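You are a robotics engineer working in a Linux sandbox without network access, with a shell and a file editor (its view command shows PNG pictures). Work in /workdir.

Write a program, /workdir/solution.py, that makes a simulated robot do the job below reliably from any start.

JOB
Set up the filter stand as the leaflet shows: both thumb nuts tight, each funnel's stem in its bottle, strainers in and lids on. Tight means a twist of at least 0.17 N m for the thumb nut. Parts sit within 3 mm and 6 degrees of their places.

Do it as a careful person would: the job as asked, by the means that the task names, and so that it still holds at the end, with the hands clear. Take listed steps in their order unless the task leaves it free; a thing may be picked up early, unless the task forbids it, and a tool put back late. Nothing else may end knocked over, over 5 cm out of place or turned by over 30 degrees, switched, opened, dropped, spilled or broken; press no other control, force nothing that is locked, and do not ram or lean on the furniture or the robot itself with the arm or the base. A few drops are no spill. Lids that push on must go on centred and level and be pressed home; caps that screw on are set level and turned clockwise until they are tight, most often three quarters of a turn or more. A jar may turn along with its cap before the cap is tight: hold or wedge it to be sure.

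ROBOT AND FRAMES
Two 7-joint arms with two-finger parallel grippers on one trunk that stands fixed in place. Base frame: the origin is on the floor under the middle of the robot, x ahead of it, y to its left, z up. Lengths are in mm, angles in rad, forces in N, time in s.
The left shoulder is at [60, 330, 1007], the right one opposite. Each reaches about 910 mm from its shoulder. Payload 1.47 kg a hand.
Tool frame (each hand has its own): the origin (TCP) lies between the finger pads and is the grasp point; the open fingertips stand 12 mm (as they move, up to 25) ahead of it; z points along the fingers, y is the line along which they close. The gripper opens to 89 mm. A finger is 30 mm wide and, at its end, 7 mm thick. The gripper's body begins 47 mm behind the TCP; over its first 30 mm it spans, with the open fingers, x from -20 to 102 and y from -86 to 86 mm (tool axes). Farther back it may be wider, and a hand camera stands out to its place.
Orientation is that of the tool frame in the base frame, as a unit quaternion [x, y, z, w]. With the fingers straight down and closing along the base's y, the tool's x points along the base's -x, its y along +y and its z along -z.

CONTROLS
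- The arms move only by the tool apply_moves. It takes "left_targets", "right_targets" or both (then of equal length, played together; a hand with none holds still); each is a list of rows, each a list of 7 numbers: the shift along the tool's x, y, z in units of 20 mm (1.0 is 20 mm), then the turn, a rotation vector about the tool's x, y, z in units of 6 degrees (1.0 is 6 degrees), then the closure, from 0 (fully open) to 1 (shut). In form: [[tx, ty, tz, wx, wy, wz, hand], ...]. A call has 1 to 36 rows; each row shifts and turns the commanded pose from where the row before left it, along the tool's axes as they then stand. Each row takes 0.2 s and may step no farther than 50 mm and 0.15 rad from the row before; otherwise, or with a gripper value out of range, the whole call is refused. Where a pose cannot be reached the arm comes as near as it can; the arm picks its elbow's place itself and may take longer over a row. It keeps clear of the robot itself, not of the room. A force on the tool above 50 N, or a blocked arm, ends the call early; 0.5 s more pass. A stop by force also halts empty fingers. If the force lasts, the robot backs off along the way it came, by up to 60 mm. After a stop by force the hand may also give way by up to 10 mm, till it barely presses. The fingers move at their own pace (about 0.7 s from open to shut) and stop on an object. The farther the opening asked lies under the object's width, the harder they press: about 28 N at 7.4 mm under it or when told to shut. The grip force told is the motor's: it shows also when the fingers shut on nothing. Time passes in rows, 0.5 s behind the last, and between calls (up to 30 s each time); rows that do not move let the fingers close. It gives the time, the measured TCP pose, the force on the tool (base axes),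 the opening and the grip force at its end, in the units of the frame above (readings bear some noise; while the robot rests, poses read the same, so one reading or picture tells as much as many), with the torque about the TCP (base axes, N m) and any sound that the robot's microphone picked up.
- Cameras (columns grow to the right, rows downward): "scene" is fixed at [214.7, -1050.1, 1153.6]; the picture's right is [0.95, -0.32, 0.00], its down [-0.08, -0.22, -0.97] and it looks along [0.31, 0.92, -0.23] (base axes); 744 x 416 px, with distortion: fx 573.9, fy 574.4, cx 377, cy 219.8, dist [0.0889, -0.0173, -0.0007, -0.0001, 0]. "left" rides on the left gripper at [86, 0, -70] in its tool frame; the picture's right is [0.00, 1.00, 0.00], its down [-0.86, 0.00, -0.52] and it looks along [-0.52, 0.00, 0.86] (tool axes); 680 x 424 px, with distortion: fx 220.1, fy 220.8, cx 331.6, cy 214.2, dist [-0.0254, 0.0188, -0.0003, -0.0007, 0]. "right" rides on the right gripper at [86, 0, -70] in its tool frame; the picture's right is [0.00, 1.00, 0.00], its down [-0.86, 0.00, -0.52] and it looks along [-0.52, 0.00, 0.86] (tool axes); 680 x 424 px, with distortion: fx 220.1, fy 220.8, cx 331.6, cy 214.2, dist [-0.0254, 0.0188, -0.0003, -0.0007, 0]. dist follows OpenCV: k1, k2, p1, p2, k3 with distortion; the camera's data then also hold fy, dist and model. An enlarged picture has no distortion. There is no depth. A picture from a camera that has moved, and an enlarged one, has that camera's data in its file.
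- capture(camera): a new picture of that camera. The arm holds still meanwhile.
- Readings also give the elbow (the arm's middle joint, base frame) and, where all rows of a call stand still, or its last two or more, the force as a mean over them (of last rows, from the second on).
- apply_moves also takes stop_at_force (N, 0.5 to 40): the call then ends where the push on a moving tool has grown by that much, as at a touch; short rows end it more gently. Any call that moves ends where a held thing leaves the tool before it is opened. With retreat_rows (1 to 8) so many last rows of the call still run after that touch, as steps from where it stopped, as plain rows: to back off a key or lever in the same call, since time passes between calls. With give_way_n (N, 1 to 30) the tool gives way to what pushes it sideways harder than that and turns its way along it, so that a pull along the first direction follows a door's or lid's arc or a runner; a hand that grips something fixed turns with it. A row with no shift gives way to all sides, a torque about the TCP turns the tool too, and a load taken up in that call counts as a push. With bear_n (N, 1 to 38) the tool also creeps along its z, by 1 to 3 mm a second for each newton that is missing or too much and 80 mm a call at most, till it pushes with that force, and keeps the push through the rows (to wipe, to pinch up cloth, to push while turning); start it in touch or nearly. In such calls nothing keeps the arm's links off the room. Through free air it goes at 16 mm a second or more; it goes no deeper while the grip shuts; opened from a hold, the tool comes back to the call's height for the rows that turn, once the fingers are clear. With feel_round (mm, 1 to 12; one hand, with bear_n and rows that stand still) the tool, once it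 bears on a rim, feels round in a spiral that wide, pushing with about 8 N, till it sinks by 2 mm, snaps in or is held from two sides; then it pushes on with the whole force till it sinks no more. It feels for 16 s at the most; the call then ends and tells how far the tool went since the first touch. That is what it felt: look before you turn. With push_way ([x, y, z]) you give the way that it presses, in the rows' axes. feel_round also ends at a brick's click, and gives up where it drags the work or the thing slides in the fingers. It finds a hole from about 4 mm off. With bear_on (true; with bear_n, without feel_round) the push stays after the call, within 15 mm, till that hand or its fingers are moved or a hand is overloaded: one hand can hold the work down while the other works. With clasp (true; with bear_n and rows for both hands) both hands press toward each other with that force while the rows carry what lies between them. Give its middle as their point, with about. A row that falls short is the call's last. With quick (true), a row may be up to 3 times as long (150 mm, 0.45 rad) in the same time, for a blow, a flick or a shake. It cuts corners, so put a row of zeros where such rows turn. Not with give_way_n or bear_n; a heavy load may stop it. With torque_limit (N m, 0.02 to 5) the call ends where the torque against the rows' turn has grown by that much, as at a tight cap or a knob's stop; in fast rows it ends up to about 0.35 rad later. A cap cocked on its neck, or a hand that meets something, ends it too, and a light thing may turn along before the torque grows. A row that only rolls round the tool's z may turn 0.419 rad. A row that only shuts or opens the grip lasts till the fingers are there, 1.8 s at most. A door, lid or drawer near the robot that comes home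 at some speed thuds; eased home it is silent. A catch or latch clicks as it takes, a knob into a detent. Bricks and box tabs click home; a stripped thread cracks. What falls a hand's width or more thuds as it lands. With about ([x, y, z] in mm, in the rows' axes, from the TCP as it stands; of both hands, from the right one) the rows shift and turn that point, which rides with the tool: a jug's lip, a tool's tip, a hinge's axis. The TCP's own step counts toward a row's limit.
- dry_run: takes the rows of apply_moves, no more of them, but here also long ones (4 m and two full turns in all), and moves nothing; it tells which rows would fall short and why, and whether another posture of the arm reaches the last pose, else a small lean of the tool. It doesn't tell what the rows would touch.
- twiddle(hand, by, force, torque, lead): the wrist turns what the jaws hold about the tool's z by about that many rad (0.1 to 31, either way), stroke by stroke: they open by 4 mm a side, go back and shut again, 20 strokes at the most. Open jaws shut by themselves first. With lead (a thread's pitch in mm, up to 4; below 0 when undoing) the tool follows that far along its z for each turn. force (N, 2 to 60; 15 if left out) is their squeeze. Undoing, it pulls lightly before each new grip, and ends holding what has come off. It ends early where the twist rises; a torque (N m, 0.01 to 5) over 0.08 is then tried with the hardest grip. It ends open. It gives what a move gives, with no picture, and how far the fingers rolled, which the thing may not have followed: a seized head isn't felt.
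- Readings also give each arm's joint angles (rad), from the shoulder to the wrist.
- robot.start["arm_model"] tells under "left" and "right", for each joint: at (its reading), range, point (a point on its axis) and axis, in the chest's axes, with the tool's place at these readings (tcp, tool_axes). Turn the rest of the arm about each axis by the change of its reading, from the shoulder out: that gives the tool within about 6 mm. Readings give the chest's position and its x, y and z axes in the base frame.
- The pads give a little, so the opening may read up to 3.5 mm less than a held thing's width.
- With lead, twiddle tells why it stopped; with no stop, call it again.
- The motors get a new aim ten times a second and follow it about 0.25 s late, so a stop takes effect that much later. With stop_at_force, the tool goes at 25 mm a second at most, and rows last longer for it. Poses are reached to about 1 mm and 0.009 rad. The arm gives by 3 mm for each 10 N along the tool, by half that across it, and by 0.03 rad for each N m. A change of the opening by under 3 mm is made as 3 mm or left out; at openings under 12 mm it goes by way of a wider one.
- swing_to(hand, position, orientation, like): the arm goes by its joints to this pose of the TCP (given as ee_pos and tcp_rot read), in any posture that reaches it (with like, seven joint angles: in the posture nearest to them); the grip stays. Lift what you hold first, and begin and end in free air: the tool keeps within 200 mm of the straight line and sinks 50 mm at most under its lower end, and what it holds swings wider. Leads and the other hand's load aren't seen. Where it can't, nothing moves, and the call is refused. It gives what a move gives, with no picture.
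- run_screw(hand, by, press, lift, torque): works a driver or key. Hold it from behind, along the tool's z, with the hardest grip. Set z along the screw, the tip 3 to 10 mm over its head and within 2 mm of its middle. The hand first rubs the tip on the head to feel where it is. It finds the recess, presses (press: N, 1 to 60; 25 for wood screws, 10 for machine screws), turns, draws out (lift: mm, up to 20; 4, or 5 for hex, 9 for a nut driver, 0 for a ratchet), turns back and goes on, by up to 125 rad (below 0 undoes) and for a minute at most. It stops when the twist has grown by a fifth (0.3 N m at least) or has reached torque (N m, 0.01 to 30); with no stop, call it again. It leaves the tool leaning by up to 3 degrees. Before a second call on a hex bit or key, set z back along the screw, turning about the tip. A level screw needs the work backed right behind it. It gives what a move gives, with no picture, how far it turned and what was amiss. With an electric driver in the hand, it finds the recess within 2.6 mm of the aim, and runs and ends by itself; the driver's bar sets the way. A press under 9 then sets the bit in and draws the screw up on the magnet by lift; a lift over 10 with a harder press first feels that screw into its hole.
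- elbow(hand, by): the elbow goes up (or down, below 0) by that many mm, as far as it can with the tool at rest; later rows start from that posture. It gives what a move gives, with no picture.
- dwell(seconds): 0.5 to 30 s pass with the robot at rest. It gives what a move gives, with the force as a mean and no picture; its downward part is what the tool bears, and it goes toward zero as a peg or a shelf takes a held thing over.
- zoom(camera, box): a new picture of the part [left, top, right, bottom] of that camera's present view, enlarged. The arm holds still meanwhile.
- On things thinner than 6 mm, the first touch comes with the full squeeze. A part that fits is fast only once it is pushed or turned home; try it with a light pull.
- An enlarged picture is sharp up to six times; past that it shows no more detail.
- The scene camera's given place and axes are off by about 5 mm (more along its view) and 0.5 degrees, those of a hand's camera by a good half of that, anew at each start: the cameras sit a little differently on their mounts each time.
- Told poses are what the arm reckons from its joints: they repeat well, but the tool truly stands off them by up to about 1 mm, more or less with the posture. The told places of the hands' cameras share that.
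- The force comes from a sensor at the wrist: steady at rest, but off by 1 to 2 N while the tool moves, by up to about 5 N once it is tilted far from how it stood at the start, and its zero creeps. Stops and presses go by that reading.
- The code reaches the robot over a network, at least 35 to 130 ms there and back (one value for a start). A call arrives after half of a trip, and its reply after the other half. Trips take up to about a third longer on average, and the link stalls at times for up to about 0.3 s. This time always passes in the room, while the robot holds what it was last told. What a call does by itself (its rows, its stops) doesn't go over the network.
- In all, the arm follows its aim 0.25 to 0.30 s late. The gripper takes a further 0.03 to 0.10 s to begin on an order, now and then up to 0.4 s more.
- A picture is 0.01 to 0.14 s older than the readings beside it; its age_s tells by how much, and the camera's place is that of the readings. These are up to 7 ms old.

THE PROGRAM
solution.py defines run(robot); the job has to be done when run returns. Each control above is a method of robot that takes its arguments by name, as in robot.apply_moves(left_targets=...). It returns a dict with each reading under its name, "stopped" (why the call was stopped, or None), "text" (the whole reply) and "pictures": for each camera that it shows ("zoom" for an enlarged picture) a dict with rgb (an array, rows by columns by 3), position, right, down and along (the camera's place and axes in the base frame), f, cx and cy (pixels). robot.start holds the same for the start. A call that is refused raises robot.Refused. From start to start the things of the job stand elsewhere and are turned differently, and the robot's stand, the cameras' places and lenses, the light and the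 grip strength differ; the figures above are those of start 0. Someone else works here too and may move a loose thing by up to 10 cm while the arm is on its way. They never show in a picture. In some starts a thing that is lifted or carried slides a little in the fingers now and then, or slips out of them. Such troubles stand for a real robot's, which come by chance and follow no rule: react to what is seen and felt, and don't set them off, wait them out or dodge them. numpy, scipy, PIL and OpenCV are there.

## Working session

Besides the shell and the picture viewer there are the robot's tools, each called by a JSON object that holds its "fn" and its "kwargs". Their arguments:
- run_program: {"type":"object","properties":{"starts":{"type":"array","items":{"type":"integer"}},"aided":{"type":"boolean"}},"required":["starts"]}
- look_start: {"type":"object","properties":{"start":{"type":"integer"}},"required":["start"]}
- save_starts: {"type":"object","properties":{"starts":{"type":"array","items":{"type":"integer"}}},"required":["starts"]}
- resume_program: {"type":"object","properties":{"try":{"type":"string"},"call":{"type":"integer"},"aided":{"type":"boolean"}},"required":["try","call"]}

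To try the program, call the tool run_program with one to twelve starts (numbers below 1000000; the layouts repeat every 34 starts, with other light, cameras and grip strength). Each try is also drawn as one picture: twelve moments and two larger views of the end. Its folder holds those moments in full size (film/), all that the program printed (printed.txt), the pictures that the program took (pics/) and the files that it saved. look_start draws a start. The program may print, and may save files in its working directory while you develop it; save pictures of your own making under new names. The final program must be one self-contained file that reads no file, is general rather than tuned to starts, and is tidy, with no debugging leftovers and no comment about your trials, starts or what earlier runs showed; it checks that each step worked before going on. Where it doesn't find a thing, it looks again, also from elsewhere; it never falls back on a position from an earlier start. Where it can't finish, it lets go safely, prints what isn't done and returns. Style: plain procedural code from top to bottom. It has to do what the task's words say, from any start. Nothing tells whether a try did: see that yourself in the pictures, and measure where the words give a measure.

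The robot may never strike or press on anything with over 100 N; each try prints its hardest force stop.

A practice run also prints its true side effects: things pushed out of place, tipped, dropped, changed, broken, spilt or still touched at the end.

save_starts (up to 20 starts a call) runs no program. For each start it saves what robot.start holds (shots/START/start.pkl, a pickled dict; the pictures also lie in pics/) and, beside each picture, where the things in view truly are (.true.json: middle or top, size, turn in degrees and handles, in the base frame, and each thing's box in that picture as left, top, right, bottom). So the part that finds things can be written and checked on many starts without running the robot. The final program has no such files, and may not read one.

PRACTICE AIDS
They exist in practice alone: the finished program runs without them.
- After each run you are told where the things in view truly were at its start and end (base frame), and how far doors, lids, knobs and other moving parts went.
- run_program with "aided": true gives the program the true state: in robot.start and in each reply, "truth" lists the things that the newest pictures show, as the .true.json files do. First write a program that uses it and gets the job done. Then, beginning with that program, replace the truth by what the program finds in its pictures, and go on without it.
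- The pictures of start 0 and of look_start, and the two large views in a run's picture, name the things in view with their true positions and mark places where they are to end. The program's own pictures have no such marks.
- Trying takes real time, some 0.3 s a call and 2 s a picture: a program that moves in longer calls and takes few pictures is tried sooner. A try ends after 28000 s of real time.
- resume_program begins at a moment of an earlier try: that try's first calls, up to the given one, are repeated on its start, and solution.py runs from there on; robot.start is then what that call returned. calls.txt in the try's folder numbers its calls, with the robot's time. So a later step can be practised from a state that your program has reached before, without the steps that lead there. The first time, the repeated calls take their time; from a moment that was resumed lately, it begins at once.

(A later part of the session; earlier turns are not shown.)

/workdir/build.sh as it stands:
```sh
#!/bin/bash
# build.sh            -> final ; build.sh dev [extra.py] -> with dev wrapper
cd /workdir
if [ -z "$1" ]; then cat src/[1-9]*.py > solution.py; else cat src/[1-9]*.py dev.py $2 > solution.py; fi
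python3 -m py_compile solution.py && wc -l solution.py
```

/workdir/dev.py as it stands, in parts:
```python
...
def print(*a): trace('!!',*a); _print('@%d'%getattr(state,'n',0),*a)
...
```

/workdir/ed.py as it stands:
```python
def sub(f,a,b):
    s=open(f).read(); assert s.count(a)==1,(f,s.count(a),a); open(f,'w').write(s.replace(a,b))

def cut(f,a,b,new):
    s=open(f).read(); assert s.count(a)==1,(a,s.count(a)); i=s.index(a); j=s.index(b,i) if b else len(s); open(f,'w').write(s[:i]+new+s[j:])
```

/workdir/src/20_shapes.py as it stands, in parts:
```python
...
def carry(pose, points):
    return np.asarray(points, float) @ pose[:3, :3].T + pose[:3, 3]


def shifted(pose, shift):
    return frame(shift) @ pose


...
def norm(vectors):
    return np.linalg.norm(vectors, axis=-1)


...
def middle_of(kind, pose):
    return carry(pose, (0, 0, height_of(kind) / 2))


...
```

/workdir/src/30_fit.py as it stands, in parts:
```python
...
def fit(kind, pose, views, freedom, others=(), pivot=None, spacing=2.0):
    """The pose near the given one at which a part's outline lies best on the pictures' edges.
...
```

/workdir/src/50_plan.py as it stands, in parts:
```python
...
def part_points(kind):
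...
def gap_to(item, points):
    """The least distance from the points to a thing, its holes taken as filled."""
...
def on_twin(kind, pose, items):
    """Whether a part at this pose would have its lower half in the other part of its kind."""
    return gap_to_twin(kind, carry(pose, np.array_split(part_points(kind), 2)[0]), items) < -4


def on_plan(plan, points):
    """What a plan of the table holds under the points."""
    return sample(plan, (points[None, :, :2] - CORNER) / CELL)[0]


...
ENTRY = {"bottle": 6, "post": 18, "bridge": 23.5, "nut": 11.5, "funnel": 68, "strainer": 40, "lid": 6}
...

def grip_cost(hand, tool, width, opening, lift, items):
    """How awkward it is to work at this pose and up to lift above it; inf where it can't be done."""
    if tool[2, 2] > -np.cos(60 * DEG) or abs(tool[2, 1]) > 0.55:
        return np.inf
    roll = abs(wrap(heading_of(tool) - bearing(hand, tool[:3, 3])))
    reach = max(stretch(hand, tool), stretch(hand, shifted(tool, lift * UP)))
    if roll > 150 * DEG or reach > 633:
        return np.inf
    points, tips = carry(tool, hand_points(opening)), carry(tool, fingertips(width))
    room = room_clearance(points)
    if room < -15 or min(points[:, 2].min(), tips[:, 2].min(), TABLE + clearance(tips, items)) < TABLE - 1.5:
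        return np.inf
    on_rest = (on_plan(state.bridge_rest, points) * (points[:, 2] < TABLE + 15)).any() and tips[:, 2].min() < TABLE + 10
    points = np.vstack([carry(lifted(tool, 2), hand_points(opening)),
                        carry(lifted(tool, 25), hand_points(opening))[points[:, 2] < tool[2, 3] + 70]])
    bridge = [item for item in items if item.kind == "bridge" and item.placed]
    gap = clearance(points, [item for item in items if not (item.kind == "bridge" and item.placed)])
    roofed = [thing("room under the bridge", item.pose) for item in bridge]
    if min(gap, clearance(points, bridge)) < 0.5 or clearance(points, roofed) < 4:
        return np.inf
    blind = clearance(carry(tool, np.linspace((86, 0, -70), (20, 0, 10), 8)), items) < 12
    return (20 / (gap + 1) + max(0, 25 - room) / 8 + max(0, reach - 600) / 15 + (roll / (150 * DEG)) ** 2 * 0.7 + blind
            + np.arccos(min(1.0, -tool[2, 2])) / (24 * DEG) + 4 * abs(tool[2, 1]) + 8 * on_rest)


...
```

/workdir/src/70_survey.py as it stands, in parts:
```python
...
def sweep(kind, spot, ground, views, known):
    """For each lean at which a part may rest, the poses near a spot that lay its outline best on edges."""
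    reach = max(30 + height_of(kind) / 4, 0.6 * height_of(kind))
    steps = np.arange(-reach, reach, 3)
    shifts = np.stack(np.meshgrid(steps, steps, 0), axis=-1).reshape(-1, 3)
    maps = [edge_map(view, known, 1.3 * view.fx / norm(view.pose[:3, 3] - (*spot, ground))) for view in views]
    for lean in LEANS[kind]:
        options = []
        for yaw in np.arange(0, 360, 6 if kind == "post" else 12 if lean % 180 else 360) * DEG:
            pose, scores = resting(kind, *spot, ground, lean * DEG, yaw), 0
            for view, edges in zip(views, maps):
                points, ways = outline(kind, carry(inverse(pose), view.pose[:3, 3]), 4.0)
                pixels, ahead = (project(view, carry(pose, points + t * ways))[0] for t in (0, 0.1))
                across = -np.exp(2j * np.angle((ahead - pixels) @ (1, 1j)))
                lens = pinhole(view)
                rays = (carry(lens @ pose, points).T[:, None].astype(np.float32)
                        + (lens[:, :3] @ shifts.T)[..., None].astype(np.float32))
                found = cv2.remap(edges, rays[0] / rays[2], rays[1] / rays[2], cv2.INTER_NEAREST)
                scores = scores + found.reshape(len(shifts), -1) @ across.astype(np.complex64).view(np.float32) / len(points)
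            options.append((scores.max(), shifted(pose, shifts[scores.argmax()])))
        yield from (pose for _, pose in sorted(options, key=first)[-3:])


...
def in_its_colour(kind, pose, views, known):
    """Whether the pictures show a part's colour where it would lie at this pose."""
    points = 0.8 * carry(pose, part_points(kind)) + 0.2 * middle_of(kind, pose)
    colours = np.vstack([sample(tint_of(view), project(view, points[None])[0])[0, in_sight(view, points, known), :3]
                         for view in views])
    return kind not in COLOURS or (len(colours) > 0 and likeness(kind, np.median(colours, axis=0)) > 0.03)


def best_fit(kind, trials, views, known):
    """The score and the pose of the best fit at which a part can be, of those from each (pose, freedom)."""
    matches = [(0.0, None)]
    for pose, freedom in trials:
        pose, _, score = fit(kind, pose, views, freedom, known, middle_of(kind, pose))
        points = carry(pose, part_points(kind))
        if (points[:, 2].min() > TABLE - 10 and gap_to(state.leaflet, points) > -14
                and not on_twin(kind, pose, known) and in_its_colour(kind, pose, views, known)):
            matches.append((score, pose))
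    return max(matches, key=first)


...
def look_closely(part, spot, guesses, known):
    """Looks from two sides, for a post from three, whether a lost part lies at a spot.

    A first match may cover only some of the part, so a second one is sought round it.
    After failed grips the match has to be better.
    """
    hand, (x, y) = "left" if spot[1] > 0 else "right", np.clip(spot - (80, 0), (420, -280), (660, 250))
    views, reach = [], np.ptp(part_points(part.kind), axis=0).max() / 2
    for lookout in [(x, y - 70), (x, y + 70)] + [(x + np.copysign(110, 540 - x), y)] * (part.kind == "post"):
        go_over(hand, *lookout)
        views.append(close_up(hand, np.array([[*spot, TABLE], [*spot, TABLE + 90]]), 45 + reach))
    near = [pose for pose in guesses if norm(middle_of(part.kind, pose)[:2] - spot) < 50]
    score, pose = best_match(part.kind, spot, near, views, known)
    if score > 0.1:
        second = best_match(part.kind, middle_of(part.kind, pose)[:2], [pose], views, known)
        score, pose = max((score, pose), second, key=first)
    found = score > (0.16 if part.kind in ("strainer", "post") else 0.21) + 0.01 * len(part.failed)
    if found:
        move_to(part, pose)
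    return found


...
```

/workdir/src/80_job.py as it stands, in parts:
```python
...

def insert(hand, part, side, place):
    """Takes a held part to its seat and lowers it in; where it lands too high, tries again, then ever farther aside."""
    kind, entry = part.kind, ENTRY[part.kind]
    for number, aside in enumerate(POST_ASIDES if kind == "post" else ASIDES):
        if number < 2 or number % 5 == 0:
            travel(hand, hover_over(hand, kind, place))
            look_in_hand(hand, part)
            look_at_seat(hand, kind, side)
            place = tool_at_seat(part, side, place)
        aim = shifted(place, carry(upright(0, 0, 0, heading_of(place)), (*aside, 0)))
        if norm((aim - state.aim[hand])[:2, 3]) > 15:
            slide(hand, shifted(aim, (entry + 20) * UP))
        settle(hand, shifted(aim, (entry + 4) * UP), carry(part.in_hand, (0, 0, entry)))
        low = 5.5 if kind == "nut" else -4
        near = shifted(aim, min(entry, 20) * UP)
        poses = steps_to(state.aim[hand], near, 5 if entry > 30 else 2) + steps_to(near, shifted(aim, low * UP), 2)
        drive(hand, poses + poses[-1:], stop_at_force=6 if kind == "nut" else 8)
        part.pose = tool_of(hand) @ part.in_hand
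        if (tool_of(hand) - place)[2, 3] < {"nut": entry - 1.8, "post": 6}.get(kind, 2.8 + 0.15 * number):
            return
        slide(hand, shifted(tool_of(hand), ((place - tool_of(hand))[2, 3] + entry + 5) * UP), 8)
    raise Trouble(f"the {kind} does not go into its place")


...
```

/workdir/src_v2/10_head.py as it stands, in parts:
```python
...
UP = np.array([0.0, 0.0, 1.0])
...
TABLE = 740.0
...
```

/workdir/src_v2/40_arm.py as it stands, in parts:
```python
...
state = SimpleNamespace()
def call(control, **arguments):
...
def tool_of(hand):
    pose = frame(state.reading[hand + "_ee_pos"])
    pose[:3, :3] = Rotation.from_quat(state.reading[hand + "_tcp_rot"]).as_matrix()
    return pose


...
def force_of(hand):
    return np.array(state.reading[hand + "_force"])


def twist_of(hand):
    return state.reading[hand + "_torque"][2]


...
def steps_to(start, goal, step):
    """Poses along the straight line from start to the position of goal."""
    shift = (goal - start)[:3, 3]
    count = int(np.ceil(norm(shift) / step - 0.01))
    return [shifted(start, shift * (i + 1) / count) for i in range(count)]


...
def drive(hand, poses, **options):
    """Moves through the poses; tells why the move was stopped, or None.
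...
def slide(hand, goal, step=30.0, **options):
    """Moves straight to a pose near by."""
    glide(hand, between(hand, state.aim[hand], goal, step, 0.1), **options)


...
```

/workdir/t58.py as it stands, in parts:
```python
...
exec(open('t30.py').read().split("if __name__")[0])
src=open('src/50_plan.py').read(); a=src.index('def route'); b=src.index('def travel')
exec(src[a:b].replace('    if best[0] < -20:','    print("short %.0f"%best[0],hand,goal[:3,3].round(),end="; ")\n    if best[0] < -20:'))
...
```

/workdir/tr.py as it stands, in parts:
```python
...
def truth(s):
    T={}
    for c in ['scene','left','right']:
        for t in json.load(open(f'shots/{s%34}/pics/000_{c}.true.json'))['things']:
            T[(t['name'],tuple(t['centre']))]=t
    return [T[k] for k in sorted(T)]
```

View /workdir/start0/pics/000_scene.png

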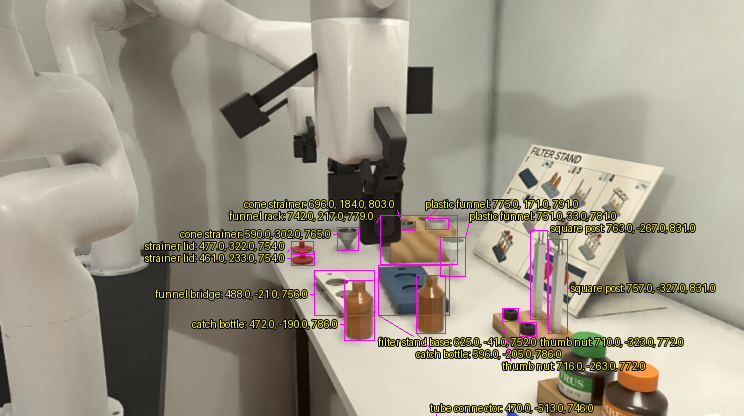

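```bash
cd /workdir && cat tr.py; python3 - <<'E'
import json,glob,collections
import numpy as np
from tr import truth
J={'filter stand base','funnel bridge','square post','catch bottle','plastic funnel','cone strainer','strainer lid','thumb nut','funnel rack'}
for s in range(34):
    t=truth(s)
    job=[x for x in t if x['name'] in J]; oth=[x for x in t if x['name'] not in J]
    print(s,'job y %d..%d'%(min(x['centre'][1] for x in job),max(x['centre'][1] for x in job)),[(x['name'][:9],int(x['centre'][0]),int(x['centre'][1])) for x in oth])
E
```

```text
import json,pickle,numpy as np
def truth(s):
    T={}
    for c in ['scene','left','right']:
        for t in json.load(open(f'shots/{s%34}/pics/000_{c}.true.json'))['things']:
            T[(t['name'],tuple(t['centre']))]=t
    return [T[k] for k in sorted(T)]
0 job y -327..322 [('tube conn', 470, -513)]
1 job y -319..427 [('bridge re', 500, 0)]
2 job y -216..471 [('bridge re', 400, 50), ('post bloc', 612, -98)]
3 job y -313..471 [('post bloc', 515, -203)]
4 job y -399..309 [('bridge re', 400, -50)]
5 job y -293..388 [('bridge re', 436, -5)]
6 job y -203..511 [('bridge re', 450, 100), ('post bloc', 630, -163)]
7 job y -288..403 [('bridge re', 533, -14)]
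8 job y -363..368 [('tube conn', 470, -513), ('tube conn', 507, -491)]
9 job y -312..419 [('citrus fe', 625, -455), ('post bloc', 639, -277)]
10 job y -169..534 [('bridge re', 450, 100)]
11 job y -264..426 [('bridge re', 434, -4)]
12 job y -406..386 [('citrus fe', 675, -505), ('post bloc', 713, -248)]
13 job y -334..394 [('bridge re', 500, 0), ('post bloc', 678, -238)]
14 job y -176..456 [('post bloc', 684, -146)]
15 job y -341..341 [('bridge re', 486, -27), ('tube conn', 507, -491)]
16 job y -307..341 [('bridge re', 415, -74)]
17 job y -339..416 [('bridge re', 450, 50)]
18 job y -299..394 [('post bloc', 625, -176)]
19 job y -329..382 [('bridge re', 421, -52)]
20 job y -277..462 [('bridge re', 446, 92)]
21 job y -309..427 [('bridge re', 494, -5)]
22 job y -292..450 [('bridge re', 425, -6), ('post bloc', 611, -255)]
23 job y -286..410 [('post bloc', 624, -247)]
24 job y -237..538 [('dosing pu', 668, -600), ('violet fe', 675, -765)]
25 job y -371..347 [('tube conn', 470, -513), ('tube conn', 507, -491)]
26 job y -270..426 [('bridge re', 413, -2)]
27 job y -290..411 [('bridge re', 450, 0)]
28 job y -163..510 [('bridge re', 484, 88), ('post bloc', 600, -87)]
29 job y -251..462 [('bridge re', 450, 50)]
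30 job y -300..420 [('bridge re', 492, 17)]
31 job y -348..323 [('bridge re', 498, -53)]
32 job y -306..366 [('bridge re', 474, -14), ('post bloc', 636, -261)]
33 job y -307..323 [('bridge re', 372, -6)]
```

```bash
cd /workdir && cp -r src src_v5 && python3 - <<'E'
from ed import sub
sub('src/70_survey.py','''def best_fit(kind, trials, views, known):
    """The score and the pose of the best fit at which a part can be, of those from each (pose, freedom)."""
    matches = [(0.0, None)]
    for pose, freedom in trials:
        pose, _, score = fit(kind, pose, views, freedom, known, middle_of(kind, pose))
        points = carry(pose, part_points(kind))
        if (points[:, 2].min() > TABLE - 10 and gap_to(state.leaflet, points) > -14
                and not on_twin(kind, pose, known) and in_its_colour(kind, pose, views, known)):
            matches.append((score, pose))
''','''def has_room(kind, pose, known):
    """Whether a part can be at this pose: on bare table or among the job's things, and not inside anything."""
    points = carry(pose, part_points(kind))
    bare = on_plan(state.bare.astype(np.uint8), points).mean() > 0.5
    among = any(norm((item.home - pose)[:2, 3]) < 130 for item in state.things)
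    return ((bare or among) and points[:, 2].min() > TABLE - 10 and gap_to(state.leaflet, points) > -14
            and not on_twin(kind, pose, known))


def best_fit(kind, trials, views, known):
    """The score and the pose of the best fit at which a part can be, of those from each (pose, freedom)."""
    matches = [(0.0, None)]
    for pose, freedom in trials:
        pose, _, score = fit(kind, pose, views, freedom, known, middle_of(kind, pose))
        if has_room(kind, pose, known) and in_its_colour(kind, pose, views, known):
            matches.append((score, pose))
''')
sub('src/70_survey.py','''score > (0.16 if part.kind in ("strainer", "post") else 0.21) + 0.01 * len(part.failed)''','''score > {"strainer": 0.16, "post": 0.16, "nut": 0.25}.get(part.kind, 0.21) + 0.01 * len(part.failed)''')
sub('src/70_survey.py','''                scores = scores + found.reshape(len(shifts), -1) @ across.astype(np.complex64).view(np.float32) / len(points)
''','''                wanted = across.astype(np.complex64).view(np.float32)
                scores = scores + found.reshape(len(shifts), -1) @ wanted / len(points)
''')
sub('src/40_arm.py','''def twist_of(hand):''','''def load_on(hand):
    """The weight on the resting tool, as a mean over a second."""
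    call("dwell", seconds=1.0)
    return -force_of(hand)[2]


def twist_of(hand):''')
sub('src/80_job.py','''def insert(hand, part, side, place):
    """Takes a held part to its seat and lowers it in; where it lands too high, tries again, then ever farther aside."""
''','''def lower_in(hand, part, aim):
    """Lowers a held part from over its seat until it touches; gives how far the tool then is above its aim."""
    entry, nut = ENTRY[part.kind], part.kind == "nut"
    near, low = shifted(aim, min(entry, 20) * UP), shifted(aim, (5.5 if nut else -4) * UP)
    poses = steps_to(state.aim[hand], near, 5 if entry > 30 else 2) + steps_to(near, low, 2)
    drive(hand, poses + poses[-1:], stop_at_force=6 if nut else 8)
    part.pose = tool_of(hand) @ part.in_hand
    return (tool_of(hand) - aim)[2, 3]


def insert(hand, part, side, place):
    """Takes a held part to its seat and lowers it in; where it lands too high, tries again, then ever farther aside.

    A nut that pulls at the stand when it is raised for a new try has caught the thread after all.
    """
''')
sub('src/80_job.py','''        low = 5.5 if kind == "nut" else -4
        near = shifted(aim, min(entry, 20) * UP)
        poses = steps_to(state.aim[hand], near, 5 if entry > 30 else 2) + steps_to(near, shifted(aim, low * UP), 2)
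        drive(hand, poses + poses[-1:], stop_at_force=6 if kind == "nut" else 8)
        part.pose = tool_of(hand) @ part.in_hand
        if (tool_of(hand) - place)[2, 3] < {"nut": entry - 1.8, "post": 6}.get(kind, 2.8 + 0.15 * number):
            return
        slide(hand, shifted(tool_of(hand), ((place - tool_of(hand))[2, 3] + entry + 5) * UP), 8)
''','''        load = load_on(hand) if kind == "nut" else None
        height = lower_in(hand, part, aim)
        if height < {"nut": entry - 1.8, "post": 6}.get(kind, 2.8 + 0.15 * number):
            return
        raised = shifted(tool_of(hand), max(2, entry + 5 - height) * UP)
        if kind != "nut":
            slide(hand, raised, 8)
        elif drive(hand, steps_to(state.aim[hand], raised, 2) + [raised], stop_at_force=12) or load_on(hand) > load + 0.6:
            lower_in(hand, part, aim)
            return
''')
E
grep -n "nut" runs/057_start180/trace.txt | sed -n 1,5p; awk '/depth/{print NR": "$0}' runs/057_start180/trace.txt; sed -n 160,190p runs/057_start180/trace.txt | cut -c1-220
```

```text
1:===== nut 1 @199 real 1 cpu 1 rss 110
2:== search @199 nut [603.04 126.5  742.27] r[0.54 1.22 0.  ]
5:  match0 @203 nut [603. 126.] s 0.42 (array([603., 127., 749.]), 1) 1s
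6:  match1 @203 nut [603. 127.] s 0.42 (array([603., 127., 749.]), 1) 1s
7:!! found nut [603. 127. 749.] lean 1
91:  depth [-0.42 -0.01  5.06]
   #325 519s set_opening l 4 [573.5, -100.1, 773.1] F [-0.2, -0.2, 0.0] T [0.01, -0.03, 0.0] w 24.1 16.1 Ey 153 J [ 0.8  0.9 -0.4  1.3  1.1  1.1  1. ] 
   #326 520s lift l 3 [573.3, -100.4, 791.4] F [-0.1, 0.0, 0.0] T [-0.01, -0.02, 0.0] w 24.1 16.2 Ey 157 J [ 0.8  0.9 -0.4  1.4  1.1  1.1  1. ] 
   #327 522s travel l 6 [573.6, -100.2, 890.6] F [-0.2, -0.3, 0.1] T [0.05, -0.04, 0.0] w 24.1 15.5 Ey 171 J [ 0.8  0.8 -0.5  1.3  1.   1.3  1.1] 
   #328 523s swing l 0 [532.7, 0.5, 895.9] F [0.1, 0.1, 0.0] T [0.0, -0.02, -0.01] w 24.1 16.7 Ey 212 J [ 0.8  0.5 -0.3  1.7  0.3  1.1  1.4] 
   #329 525s swing l 0 [506.1, 55.2, 936.9] F [-0.1, -0.1, -0.6] T [0.01, -0.05, 0.0] w 24.1 16.7 Ey 267 J [ 0.8  0.1 -0.1  2.  -0.4  0.9  1.6] 
   #330 527s swing l 0 [458.5, 165.2, 969.4] F [0.0, 0.0, -0.7] T [0.02, -0.08, 0.01] w 24.1 16.0 Ey 330 J [ 0.5 -0.3  0.3  2.5 -1.2  0.9  2.1] 
   #331 528s travel l 2 [458.8, 165.1, 970.9] F [0.0, 0.1, -0.6] T [0.0, -0.05, -0.01] w 24.1 16.0 Ey 330 J [ 0.5 -0.3  0.3  2.5 -1.2  0.9  2.1] 
  fit36 @332 look_in_hand nut [475.08 175.01 941.5 ] r[-0.27  0.64 36.13] d [ 0.1  0.5 -1. ] s 0.55 w 0.29
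  fit37 @332 look_in_hand nut [475.03 175.15 941.32] r[ 0.79  0.96 35.28] d [ 0.1  0.7 -1.2] s 0.56 w 0.30
  fit38 @332 look_in_hand nut [475.04 175.15 941.3 ] r[ 0.78  0.95 35.23] d [0.1 0.7 8.7] s 0.55 w 0.29
  fit39 @332 look_in_hand nut [475.05 175.15 941.22] r[ 0.71  0.93 35.19] d [ 0.1  0.7 18.7] s 0.55 w 0.29
 inhand [-0.58 -0.06  0.96] [ 0.98 -0.2   0.  ]
  fit40 @333 look_at_bridge bridge [621.76 201.74 892.5 ] r[ 0.    0.   -4.07] d [5.6 1.5 0. ] s 0.36 w 0.31
  fit41 @333 look_at_bridge bridge [621.75 201.74 892.5 ] r[ 0.    0.   -4.07] d [5.6 1.5 0. ] s 0.36 w 0.31
  fit42 @334 look_at_seat post [531.45 208.56 746.  ] r[ 0.    0.   -4.05] d [-3.8  0.7  0. ] s 0.45 w 0.20
  fit43 @334 look_at_seat post [531.46 208.57 746.  ] r[ 0.    0.   -4.05] d [-3.8  0.7  0. ] s 0.45 w 0.20
   #335 530s insert l 4 [514.7, 198.5, 965.2] F [-0.1, 0.1, -0.6] T [0.01, -0.07, -0.02] w 24.1 16.4 Ey 321 J [ 0.4 -0.2  0.2  2.5 -1.3  0.8  2.1] 
   #336 531s settle l 2 [514.5, 198.3, 949.5] F [0.1, 0.2, -0.8] T [0.01, -0.08, -0.01] w 24.1 16.4 Ey 317 J [ 0.4 -0.1  0.2  2.5 -1.4  0.8  2.1] 
   #337 533s insert l 7 [515.3, 197.8, 945.0] F [0.0, 0.2, -0.2] T [-0.02, -0.08, -0.03] w 24.1 16.1 Ey 315 J [ 0.4 -0.1  0.2  2.5 -1.4  0.8  2.2] ["stopped in row 7 (left hand): the force on the tool changed by as much 
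   #338 534s insert l 2 [515.4, 197.7, 949.5] F [0.0, -0.2, -2.2] T [-0.02, -0.07, 0.0] w 24.1 15.9 Ey 315 J [ 0.4 -0.1  0.2  2.5 -1.4  0.8  2.1] 
   #339 536s travel l 5 [460.0, 166.5, 971.1] F [0.0, 0.1, -0.7] T [0.02, -0.08, 0.0] w 14.8 0.1 Ey 329 J [ 0.5 -0.3  0.3  2.5 -1.2  0.9  2.1] ['stopped in row 5 (left hand): the held thing left the tool; the commanded p
!! With a nut: the nut is out of the fingers.
   #340 537s set_opening l 2 [460.1, 166.7, 971.0] F [-0.1, 0.1, -0.6] T [0.03, -0.08, -0.02] w 20.9 0.0 Ey 329 J [ 0.5 -0.3  0.3  2.5 -1.2  0.9  2.1] 
   #341 539s free_hand l 6 [459.6, 165.7, 1030.7] F [0.1, 0.2, -0.6] T [0.0, -0.06, -0.01] w 20.9 0.1 Ey 346 J [ 0.5 -0.4  0.3  2.5 -1.1  1.   1.9] 
== search @341 nut [476.58 176.63 941.94] r[ 0.01 -0.05 36.04]
   #342 541s travel l 2 [460.1, 166.5, 1030.6] F [0.0, 0.0, -0.7] T [0.03, -0.08, 0.0] w 88.9 0.0 Ey 346 J [ 0.5 -0.4  0.3  2.5 -1.1  1.   1.9] 
   #343 543s swing l 0 [424.2, 151.4, 1024.4] F [-0.1, 0.0, -0.3] T [-0.01, -0.05, 0.0] w 88.9 0.1 Ey 334 J [ 0.2 -0.5  0.4  2.5 -0.4  0.9  1. ] 
   #344 545s swing l 0 [420.5, 106.1, 1060.7] F [-0.1, 0.0, -0.2] T [-0.01, -0.03, 0.0] w 88.9 0.1 Ey 311 J [ 0.  -0.6  0.5  2.4  0.2  0.8  0.1] 
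   #345 546s travel l 2 [419.4, 106.9, 1059.6] F [-0.3, -0.1, 0.0] T [-0.01, -0.04, 0.0] w 88.9 0.1 Ey 312 J [ 0.  -0.6  0.5  2.4  0.2  0.8  0.1] 
   #347 548s travel l 6 [420.2, 246.5, 1058.9] F [-0.1, -0.2, -0.1] T [0.01, -0.04, 0.02] w 88.9 0.1 Ey 313 J [-0.  -0.8  0.2  2.6  0.2  0.8 -0. ] 
  match44 @348 nut [477. 177.] s 0.07 (array([511., 166., 746.]), 0) 1s
```

```bash
cd /workdir && python3 - <<'E'
from ed import sub
sub('src/80_job.py','''        elif drive(hand, steps_to(state.aim[hand], raised, 2) + [raised], stop_at_force=12) or load_on(hand) > load + 0.6:
''','''        elif pulls(hand, raised, load):
''')
sub('src/80_job.py','''def insert(hand, part, side, place):''','''def pulls(hand, raised, load):
    """Raises the hand to a pose just above; tells whether more than the given load then hangs on it."""
    stopped = drive(hand, steps_to(state.aim[hand], raised, 2) + [raised], stop_at_force=10)
    return bool(stopped) or load_on(hand) > load + 0.6


def insert(hand, part, side, place):''')
E
./build.sh && python3 lint.py; ./build.sh dev
```

```text
1936 solution.py
shadow lift in grip_cost
2033 solution.py
```

```bash
cd /workdir && python3 - <<'E'
from ed import sub
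sub('src/50_plan.py','def grip_cost(hand, tool, width, opening, lift, items):','def grip_cost(hand, tool, width, opening, rise, items):')
sub('src/50_plan.py','up to lift above it','up to rise above it')
sub('src/50_plan.py','shifted(tool, lift * UP)','shifted(tool, rise * UP)')
E
./build.sh && python3 lint.py; ./build.sh dev; cat st.sh; timeout 500 python3 t30.py 'range(0,34,3)' 2>&1 | tail -15
```

```text
1936 solution.py
2033 solution.py
#!/bin/bash
# st.sh run [from-regex] [to-regex] : compact trace
f=$(ls -d /workdir/runs/$1* | head -1)/trace.txt
sed -n "/${2:-.}/,/${3:-ZZZZ}/p" $f | sed 's/ T \[[^]]*\]//; s/; the commanded pose.*//; s/  */ /g' | cut -c1-${W:-200} | head -${N:-45}
0 bo:r0-- bo:r0-- po:r32-1 po:r81- br:r01- nu:r16-1 nu:r01- fu:l16p-23 fu:l243- st:l8-- st:l1611 li:r8p11- li:l16p113 24s
3 bo:l0p-1- bo:r0p1-1 po:l16p111 po:r0p1-1 br:l0p11- nu:l03- nu:r0p1-1 fu:l8p11- fu:l8-- st:l8-1 st:l811 li:l8-- li:l813 24s
6 bo:r0-- bo:r0-1 po:r0-- po:r16-1 br:l0p11- nu:r0p1-2 nu:l16p113 fu:l81- fu:l01- st:l0-1 st:l24-1 li:l0-1 li:l011 23s
9 bo:r01- bo:r0-- po:r0-- po:r0-- br:l0p-1- nu:r0p1-- nu:r0-- fu:l24p-21 fu:l8-1 st:l811 st:l011 li:l811 li:l011 20s
12 bo:r24-- bo:r8-- po:r32-1 po:r81- br:r8/-40-- nu:r482- nu:r81- fu:r40-2 fu:l40p121 st:l2431 st:l2413 li:l24-- li:r24p11- 19s
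15 bo:r0-- bo:r0-- po:r8-1 po:r8-- br:r0-- nu:r011 nu:r01- fu:r81- fu:l24p-2- st:l8-- st:l16-- li:r0p1-- li:r16-- 23s
18 bo:r16-- bo:r0-- po:l32p-1- po:r0p1-1 br:l0p113 nu:l16-- nu:r0p1-1 fu:l8p11- fu:l16-- st:l8-- st:l011 li:l811 li:l011 21s
21 bo:r0-- bo:r0-- po:r161- po:r0-- br:l16p113 nu:r16p1-- nu:r0-- fu:l32p-1- fu:l1611 st:r16p1-1 st:l16p-2- li:l24-- li:r16p1-- 20s
24 bo:l8p-1- bo:r8p1-- po:r40-- po:r16-- br:l8p-1- nu:l403- nu:r0p1-- fu:l16p-1- fu:l0-- st:l1611 st:l24-- li:l16-- li:l011 18s
27 bo:r0-- bo:r0-- po:r82- po:r0-- br:r0-- nu:r16-- nu:r0-- fu:r8-- fu:l16p121 st:r8p112 st:l8p-2- li:r0p1-- li:l8p-11 20s
30 bo:r0-- bo:r0-1 po:r16-- po:r1611 br:l0p11- nu:r0p1-- nu:r16-1 fu:l16p111 fu:l81- st:l8-1 st:l40-1 li:l8-1 li:l011 20s
33 bo:l0p-1- bo:r0p1-1 po:r16-- po:r0-- br:r0-- nu:l16p-13 nu:r0p1-- fu:l0p-1- fu:l0-- st:l0-1 st:l011 li:l011 li:r8p111 29s
route time 0.10657021156332111 0.9584221839904785
```

{"fn": "run_program", "kwargs": {"starts": [183,184,185,186,187,188]}}

```text
start 183: the program ran to its end; ended at 1038 s after 632 calls; force stops 0; side effects: none; picture: runs/058_start183/film.png
truly, at the start (base frame, mm): filter stand base middle [698.0, -39.0, 752.0], turned -102.0 degrees; funnel bridge middle [470.0, 4.0, 756.0], turned 98.0 degrees; square post middle [701.0, -208.0, 831.0], turned -91.0 degrees; catch bottle middle [460.0, -162.0, 786.0], turned -52.0 degrees; plastic funnel middle [747.0, 394.0, 781.0], turned -45.0 degrees; cone strainer middle [778.0, 217.0, 765.0], turned 90.0 degrees; strainer lid middle [464.0, 346.0, 754.0], turned -148.0 degrees; square post middle [699.0, -268.0, 831.0], turned -91.0 degrees; catch bottle middle [519.0, -334.0, 786.0], turned 180.0 degrees; plastic funnel middle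 [576.0, -46.0, 781.0], turned -126.0 degrees; cone strainer middle [618.0, 192.0, 803.0], turned -91.0 degrees; strainer lid middle [479.0, 185.0, 754.0], turned 72.0 degrees; thumb nut middle [654.0, -207.0, 772.0], turned -91.0 degrees; thumb nut middle [652.0, -267.0, 772.0], turned -91.0 degrees; post block middle [678.0, -238.0, 756.0], turned -91.0 degrees; bridge rest middle [500.0, 0.0, 745.0], turned -90.0 degrees
truly, at the end (base frame, mm): filter stand base middle [698.0, -39.0, 752.0], turned -102.0 degrees; funnel bridge middle [698.0, -39.0, 899.0], turned -101.0 degrees; square post middle [715.0, 47.0, 831.0], turned -103.0 degrees; catch bottle middle [705.0, -4.0, 804.0], turned 1.0 degrees; plastic funnel middle [691.0, -74.0, 878.0], turned -107.0 degrees; cone strainer middle [691.0, -75.0, 904.0], turned 48.0 degrees; strainer lid middle [692.0, -75.0, 938.0], turned 150.0 degrees; square post middle [680.0, -125.0, 831.0], turned -14.0 degrees; catch bottle middle [691.0, -74.0, 804.0], turned -102.0 degrees; plastic funnel middle [705.0, -4.0, 878.0], turned -82.0 degrees; cone strainer middle [706.0, -5.0, 904.0], turned -116.0 degrees; strainer lid middle [706.0, -3.0, 938.0], turned 66.0 degrees; thumb nut middle [715.0, 47.0, 911.0], turned -85.0 degrees; thumb nut middle [680.0, -125.0, 911.0], turned -41.0 degrees; tube connector middle [470.0, -463.0, 746.0], turned 180.0 degrees; tube connector middle [507.0, -441.0, 746.0], turned 180.0 degrees
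@628 The filter stand is set up.

start 184: the program ran to its end; ended at 1071 s after 622 calls; force stops 0; side effects: none; picture: runs/058_start184/film.png
truly, at the start (base frame, mm): filter stand base middle [569.0, 95.0, 752.0], turned 93.0 degrees; funnel bridge middle [445.0, 95.0, 756.0], turned -75.0 degrees; square post middle [706.0, -116.0, 831.0], turned -90.0 degrees; catch bottle middle [674.0, -39.0, 786.0], turned 18.0 degrees; plastic funnel middle [650.0, 340.0, 791.0], turned -90.0 degrees; cone strainer middle [610.0, 456.0, 765.0], turned -163.0 degrees; strainer lid middle [419.0, 412.0, 754.0], turned 39.0 degrees; square post middle [707.0, -176.0, 831.0], turned -90.0 degrees; catch bottle middle [518.0, -130.0, 786.0], turned 112.0 degrees; plastic funnel middle [374.0, 318.0, 781.0], turned -63.0 degrees; cone strainer middle [570.0, 260.0, 803.0], turned -90.0 degrees; strainer lid middle [481.0, 285.0, 754.0], turned 121.0 degrees; thumb nut middle [659.0, -116.0, 772.0], turned -90.0 degrees; thumb nut middle [660.0, -176.0, 772.0], turned -90.0 degrees; funnel rack middle [610.0, 300.0, 779.0], turned -90.0 degrees; bridge rest middle [445.0, 95.0, 745.0], turned -75.0 degrees
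truly, at the end (base frame, mm): filter stand base middle [569.0, 95.0, 752.0], turned 93.0 degrees; funnel bridge middle [569.0, 95.0, 899.0], turned -87.0 degrees; square post middle [573.0, 7.0, 831.0], turned -88.0 degrees; catch bottle middle [571.0, 59.0, 804.0], turned -24.0 degrees; plastic funnel middle [570.0, 59.0, 878.0], turned -178.0 degrees; cone strainer middle [567.0, 130.0, 904.0], turned -142.0 degrees; strainer lid middle [568.0, 130.0, 938.0], turned -23.0 degrees; square post middle [565.0, 183.0, 831.0], turned 0.0 degrees; catch bottle middle [568.0, 130.0, 804.0], turned 109.0 degrees; plastic funnel middle [567.0, 131.0, 878.0], turned -170.0 degrees; cone strainer middle [571.0, 58.0, 904.0], turned -177.0 degrees; strainer lid middle [570.0, 59.0, 938.0], turned 99.0 degrees; thumb nut middle [573.0, 7.0, 911.0], turned -59.0 degrees; thumb nut middle [565.0, 183.0, 911.0], turned -16.0 degrees; tube connector middle [420.0, -413.0, 746.0], turned 180.0 degrees; tube connector middle [457.0, -391.0, 746.0], turned 180.0 degrees
@618 The filter stand is set up.

start 185: the program ran to its end; ended at 1017 s after 642 calls; force stops 0; side effects: none; picture: runs/058_start185/film.png
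truly, at the start (base frame, mm): filter stand base middle [614.0, -93.0, 752.0], turned 85.0 degrees; funnel bridge middle [486.0, -27.0, 756.0], turned -102.0 degrees; square post middle [756.0, -282.0, 831.0], turned -102.0 degrees; catch bottle middle [483.0, -295.0, 786.0], turned 18.0 degrees; plastic funnel middle [698.0, 341.0, 781.0], turned 100.0 degrees; cone strainer middle [616.0, 339.0, 765.0], turned -90.0 degrees; strainer lid middle [527.0, 219.0, 754.0], turned -98.0 degrees; square post middle [744.0, -341.0, 831.0], turned -102.0 degrees; catch bottle middle [493.0, -182.0, 786.0], turned 8.0 degrees; plastic funnel middle [724.0, -17.0, 781.0], turned 25.0 degrees; cone strainer middle [620.0, 160.0, 803.0], turned -90.0 degrees; strainer lid middle [435.0, 131.0, 754.0], turned -94.0 degrees; thumb nut middle [710.0, -272.0, 772.0], turned -102.0 degrees; thumb nut middle [698.0, -331.0, 772.0], turned -102.0 degrees; funnel rack middle [660.0, 200.0, 779.0], turned -90.0 degrees; bridge rest middle [486.0, -27.0, 745.0], turned -102.0 degrees
truly, at the end (base frame, mm): filter stand base middle [614.0, -93.0, 752.0], turned 85.0 degrees; funnel bridge middle [614.0, -93.0, 899.0], turned -95.0 degrees; square post middle [622.0, -6.0, 831.0], turned -96.0 degrees; catch bottle middle [611.0, -129.0, 804.0], turned 53.0 degrees; plastic funnel middle [611.0, -129.0, 878.0], turned -39.0 degrees; cone strainer middle [611.0, -128.0, 904.0], turned -50.0 degrees; strainer lid middle [611.0, -128.0, 938.0], turned -78.0 degrees; square post middle [606.0, -181.0, 831.0], turned -97.0 degrees; catch bottle middle [618.0, -57.0, 804.0], turned -37.0 degrees; plastic funnel middle [617.0, -57.0, 878.0], turned 86.0 degrees; cone strainer middle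 [616.0, -57.0, 904.0], turned -110.0 degrees; strainer lid middle [616.0, -56.0, 938.0], turned -98.0 degrees; thumb nut middle [622.0, -6.0, 911.0], turned -59.0 degrees; thumb nut middle [606.0, -180.0, 911.0], turned -37.0 degrees; tube connector middle [470.0, -513.0, 746.0], turned 180.0 degrees; tube connector middle [507.0, -491.0, 746.0], turned 180.0 degrees
@577 With a lid: the lid is not where it was seen.
@588 found lid [459. 175. 753.] lean 0
@639 The filter stand is set up.

start 186: the program ran to its end; ended at 1011 s after 613 calls; force stops 0; side effects: none; picture: runs/058_start186/film.png
truly, at the start (base frame, mm): filter stand base middle [686.0, -59.0, 752.0], turned 80.0 degrees; funnel bridge middle [425.0, -13.0, 756.0], turned -91.0 degrees; square post middle [727.0, -220.0, 831.0], turned -87.0 degrees; catch bottle middle [556.0, -172.0, 786.0], turned -107.0 degrees; plastic funnel middle [777.0, 319.0, 781.0], turned -9.0 degrees; cone strainer middle [481.0, 237.0, 765.0], turned -125.0 degrees; strainer lid middle [539.0, 341.0, 754.0], turned -1.0 degrees; square post middle [730.0, -280.0, 831.0], turned -87.0 degrees; catch bottle middle [584.0, -307.0, 786.0], turned -43.0 degrees; plastic funnel middle [650.0, 160.0, 791.0], turned -90.0 degrees; cone strainer middle [732.0, 168.0, 765.0], turned -175.0 degrees; strainer lid middle [385.0, 245.0, 754.0], turned 21.0 degrees; thumb nut middle [680.0, -222.0, 772.0], turned -87.0 degrees; thumb nut middle [683.0, -282.0, 772.0], turned -87.0 degrees; tube connector middle [420.0, -513.0, 746.0], turned 180.0 degrees; tube connector middle [457.0, -491.0, 746.0], turned 180.0 degrees
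truly, at the end (base frame, mm): filter stand base middle [686.0, -59.0, 752.0], turned 80.0 degrees; funnel bridge middle [686.0, -60.0, 899.0], turned -100.0 degrees; square post middle [701.0, 27.0, 831.0], turned -10.0 degrees; catch bottle middle [693.0, -23.0, 804.0], turned -91.0 degrees; plastic funnel middle [680.0, -96.0, 878.0], turned -94.0 degrees; cone strainer middle [680.0, -96.0, 904.0], turned -109.0 degrees; strainer lid middle [693.0, -24.0, 938.0], turned 33.0 degrees; square post middle [671.0, -146.0, 831.0], turned -12.0 degrees; catch bottle middle [680.0, -95.0, 804.0], turned 36.0 degrees; plastic funnel middle [692.0, -25.0, 878.0], turned -67.0 degrees; cone strainer middle [692.0, -25.0, 904.0], turned 146.0 degrees; strainer lid middle [680.0, -95.0, 938.0], turned -19.0 degrees; thumb nut middle [701.0, 27.0, 911.0], turned -58.0 degrees; thumb nut middle [671.0, -146.0, 911.0], turned -42.0 degrees; tube connector middle [457.0, -491.0, 746.0], turned 180.0 degrees; tube connector middle [420.0, -513.0, 746.0], turned 180.0 degrees
@612 The filter stand is set up.

start 187: the program ran to its end; ended at 1369 s after 894 calls; force stops 0; side effects: none; picture: runs/058_start187/film.png
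truly, at the start (base frame, mm): filter stand base middle [669.0, 3.0, 752.0], turned 106.0 degrees; funnel bridge middle [427.0, 30.0, 756.0], turned -95.0 degrees; square post middle [686.0, -178.0, 831.0], turned -101.0 degrees; catch bottle middle [520.0, -77.0, 786.0], turned -145.0 degrees; plastic funnel middle [693.0, 409.0, 781.0], turned 66.0 degrees; cone strainer middle [560.0, 258.0, 803.0], turned -92.0 degrees; strainer lid middle [391.0, 226.0, 754.0], turned -87.0 degrees; square post middle [675.0, -237.0, 831.0], turned -101.0 degrees; catch bottle middle [521.0, -339.0, 786.0], turned 180.0 degrees; plastic funnel middle [529.0, 416.0, 781.0], turned -61.0 degrees; cone strainer middle [536.0, 55.0, 765.0], turned -63.0 degrees; strainer lid middle [467.0, 234.0, 754.0], turned 172.0 degrees; thumb nut middle [640.0, -169.0, 772.0], turned -101.0 degrees; thumb nut middle [628.0, -228.0, 772.0], turned -101.0 degrees; bridge rest middle [450.0, 50.0, 745.0], turned -90.0 degrees; post block middle [659.0, -203.0, 756.0], turned -101.0 degrees
truly, at the end (base frame, mm): filter stand base middle [669.0, 3.0, 752.0], turned 105.0 degrees; funnel bridge middle [669.0, 2.0, 899.0], turned -75.0 degrees; square post middle [693.0, -82.0, 831.0], turned -165.0 degrees; catch bottle middle [680.0, -31.0, 804.0], turned -120.0 degrees; plastic funnel middle [679.0, -32.0, 878.0], turned 9.0 degrees; cone strainer middle [660.0, 35.0, 904.0], turned -98.0 degrees; strainer lid middle [680.0, -32.0, 938.0], turned -112.0 degrees; square post middle [646.0, 87.0, 831.0], turned -75.0 degrees; catch bottle middle [660.0, 38.0, 804.0], turned -91.0 degrees; plastic funnel middle [659.0, 36.0, 878.0], turned -115.0 degrees; cone strainer middle [680.0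, -32.0, 904.0], turned -84.0 degrees; strainer lid middle [660.0, 35.0, 938.0], turned 151.0 degrees; thumb nut middle [693.0, -82.0, 911.0], turned -72.0 degrees; thumb nut middle [646.0, 87.0, 911.0], turned -8.0 degrees; tube connector middle [420.0, -413.0, 746.0], turned 180.0 degrees; tube connector middle [457.0, -391.0, 746.0], turned 180.0 degrees
@809 With a lid: the lid is not where it was seen.
@829 found lid [444. 296. 753.] lean 0
@890 The filter stand is set up.

start 188: the program ran to its end; ended at 1088 s after 667 calls; force stops 0; side effects: none; picture: runs/058_start188/film.png
truly, at the start (base frame, mm): filter stand base middle [630.0, 87.0, 752.0], turned -168.0 degrees; funnel bridge middle [423.0, 31.0, 755.0], turned -65.0 degrees; square post middle [659.0, -162.0, 831.0], turned -121.0 degrees; catch bottle middle [479.0, -299.0, 786.0], turned 131.0 degrees; plastic funnel middle [776.0, 334.0, 781.0], turned -25.0 degrees; cone strainer middle [367.0, 291.0, 765.0], turned 87.0 degrees; strainer lid middle [450.0, 216.0, 754.0], turned -180.0 degrees; square post middle [628.0, -213.0, 831.0], turned -121.0 degrees; catch bottle middle [742.0, -291.0, 786.0], turned 90.0 degrees; plastic funnel middle [650.0, 210.0, 791.0], turned -90.0 degrees; cone strainer middle [657.0, 394.0, 765.0], turned -3.0 degrees; strainer lid middle [479.0, 346.0, 754.0], turned 115.0 degrees; thumb nut middle [619.0, -137.0, 772.0], turned -121.0 degrees; thumb nut middle [588.0, -189.0, 772.0], turned -121.0 degrees; funnel rack middle [610.0, 250.0, 779.0], turned -90.0 degrees; bridge rest middle [450.0, 0.0, 745.0], turned -90.0 degrees
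truly, at the end (base frame, mm): filter stand base middle [630.0, 87.0, 752.0], turned -168.0 degrees; funnel bridge middle [630.0, 87.0, 899.0], turned 12.0 degrees; square post middle [716.0, 105.0, 831.0], turned -78.0 degrees; catch bottle middle [595.0, 80.0, 804.0], turned 162.0 degrees; plastic funnel middle [595.0, 79.0, 878.0], turned -13.0 degrees; cone strainer middle [595.0, 79.0, 904.0], turned 80.0 degrees; strainer lid middle [665.0, 93.0, 938.0], turned -149.0 degrees; square post middle [544.0, 69.0, 831.0], turned -81.0 degrees; catch bottle middle [666.0, 95.0, 804.0], turned 138.0 degrees; plastic funnel middle [665.0, 95.0, 878.0], turned -66.0 degrees; cone strainer middle [665.0, 94.0, 904.0], turned -94.0 degrees; strainer lid middle [596.0, 79.0, 938.0], turned 68.0 degrees; thumb nut middle [716.0, 105.0, 911.0], turned -74.0 degrees; thumb nut middle [544.0, 69.0, 911.0], turned -82.0 degrees; tube connector middle [420.0, -463.0, 746.0], turned 180.0 degrees; tube connector middle [457.0, -441.0, 746.0], turned 180.0 degrees
@663 The filter stand is set up.
```

```bash
cd /workdir; cat chk.py; python3 chk.py 058; ls runs/058_start187; grep -n "=====\|!!\|offcentre\|depth\|screwed" runs/058_start187/trace.txt | cut -c1-250
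```

```text
# chk.py <run prefix>: printed lines and nut peaks of a batch
import glob,sys,re
for d in sorted(glob.glob('/workdir/runs/%s*'%sys.argv[1])):
    t=open(d+'/trace.txt').read()
    print(d.split('/')[-1],'offc',re.findall(r'offcentre (\w)\w+ \[.*\] ([\d.]+)',t).__repr__().replace("'","").replace(', ',' '),'peaks',[re.findall(r', ([\d.-]+)\)',l) for l in t.split('\n') if l.startswith(' screwed')].__repr__().replace("'",""))
058_start183 offc [(f 1.3) (f 0.6) (s 0.4) (s 0.7) (l 0.4) (l 0.5)] peaks [[0.28], [0.27]]
058_start184 offc [(f 1.1) (f 0.6) (s 0.6) (s 1.2) (l 0.6) (l 0.1)] peaks [[0.35], [0.28]]
058_start185 offc [(f 2.3) (f 0.4) (f 0.6) (s 0.9) (s 0.6) (l 0.6) (l 0.6)] peaks [[0.33], [0.3]]
058_start186 offc [(f 1.0) (f 0.8) (s 0.4) (s 0.5) (l 0.2) (l 1.4)] peaks [[0.28], [0.28]]
058_start187 offc [(f 1.7) (f 0.3) (f 3.2) (f 0.6) (s 0.9) (s 2.0) (s 1.8) (l 0.8) (l 0.6)] peaks [[0.24, 0.27, 0.27], [0.32]]
058_start188 offc [(f 0.8) (f 1.2) (s 1.5) (s 0.8) (s 0.8) (l 1.1) (l 0.8)] peaks [[0.32], [0.28]]
calls.txt
ck.pkl
film
film.png
log.pkl
pics
printed.txt
solution.py
trace.txt
43:===== bottle -1 @34 real 51 cpu 9 rss 315
67: depth [ 0.92  0.3  -0.41]
74:===== bottle 1 @54 real 101 cpu 14 rss 315
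96: depth [ 0.46  0.51 -1.72]
103:===== post -1 @72 real 139 cpu 17 rss 315
143: depth [ 1.44  0.81 -1.11]
149:===== post 1 @99 real 186 cpu 20 rss 315
176: depth [ 0.3   0.15 -0.17]
182:===== bridge -1 @120 real 227 cpu 22 rss 315
212: depth [0.37 0.67 1.53]
220:===== nut -1 @147 real 279 cpu 25 rss 315
249: depth [0.46 0.56 7.72]
515: screwed: calls 264 tilt 8 firm (at call, peak, force) [(286, 0.24), (334, 0.27), (382, 0.27)]
524:===== nut 1 @437 real 882 cpu 28 rss 315
556: depth [-0.18  0.15  7.57]
713: screwed: calls 155 tilt 24 firm (at call, peak, force) [(571, 0.32)]
722:===== funnel -1 @621 real 1317 cpu 29 rss 315
754: depth [ 1.2  -0.83  2.03]
765: offcentre funnel [ 1.53 -0.8   0.  ] 1.7
796: depth [ 0.08  0.34 -0.53]
805: offcentre funnel [ 0.25 -0.08  0.  ] 0.3
806:===== funnel 1 @680 real 1406 cpu 36 rss 315
835: depth [ 0.75 -0.39  1.81]
845: offcentre funnel [0.42 3.18 0.  ] 3.2
867: depth [ 1.61 -0.47  2.14]
876: offcentre funnel [-0.21  0.54  0.  ] 0.6
877:===== strainer -1 @726 real 1488 cpu 42 rss 315
905: depth [0.08 0.78 0.25]
916: offcentre strainer [0.87 0.26 0.  ] 0.9
917:===== strainer 1 @752 real 1535 cpu 48 rss 315
947: depth [ 1.11 -0.08  2.2 ]
956: offcentre strainer [-0.58  1.94  0.  ] 2.0
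981: depth [0.64 0.04 2.43]
991: offcentre strainer [-1.79  0.05  0.  ] 1.8
992:===== lid -1 @800 real 1614 cpu 55 rss 315
1004:!! With a lid: the lid is not where it was seen.
1022:!! found lid [444. 296. 753.] lean 0
1055: depth [ 0.31  0.38 -0.8 ]
1065: offcentre lid [0.81 0.11 0.  ] 0.8
1066:===== lid 1 @859 real 1689 cpu 64 rss 315
1101: depth [0.71 0.2  1.57]
1110: offcentre lid [-0.64 -0.1   0.  ] 0.6
1111:!! The filter stand is set up.
```

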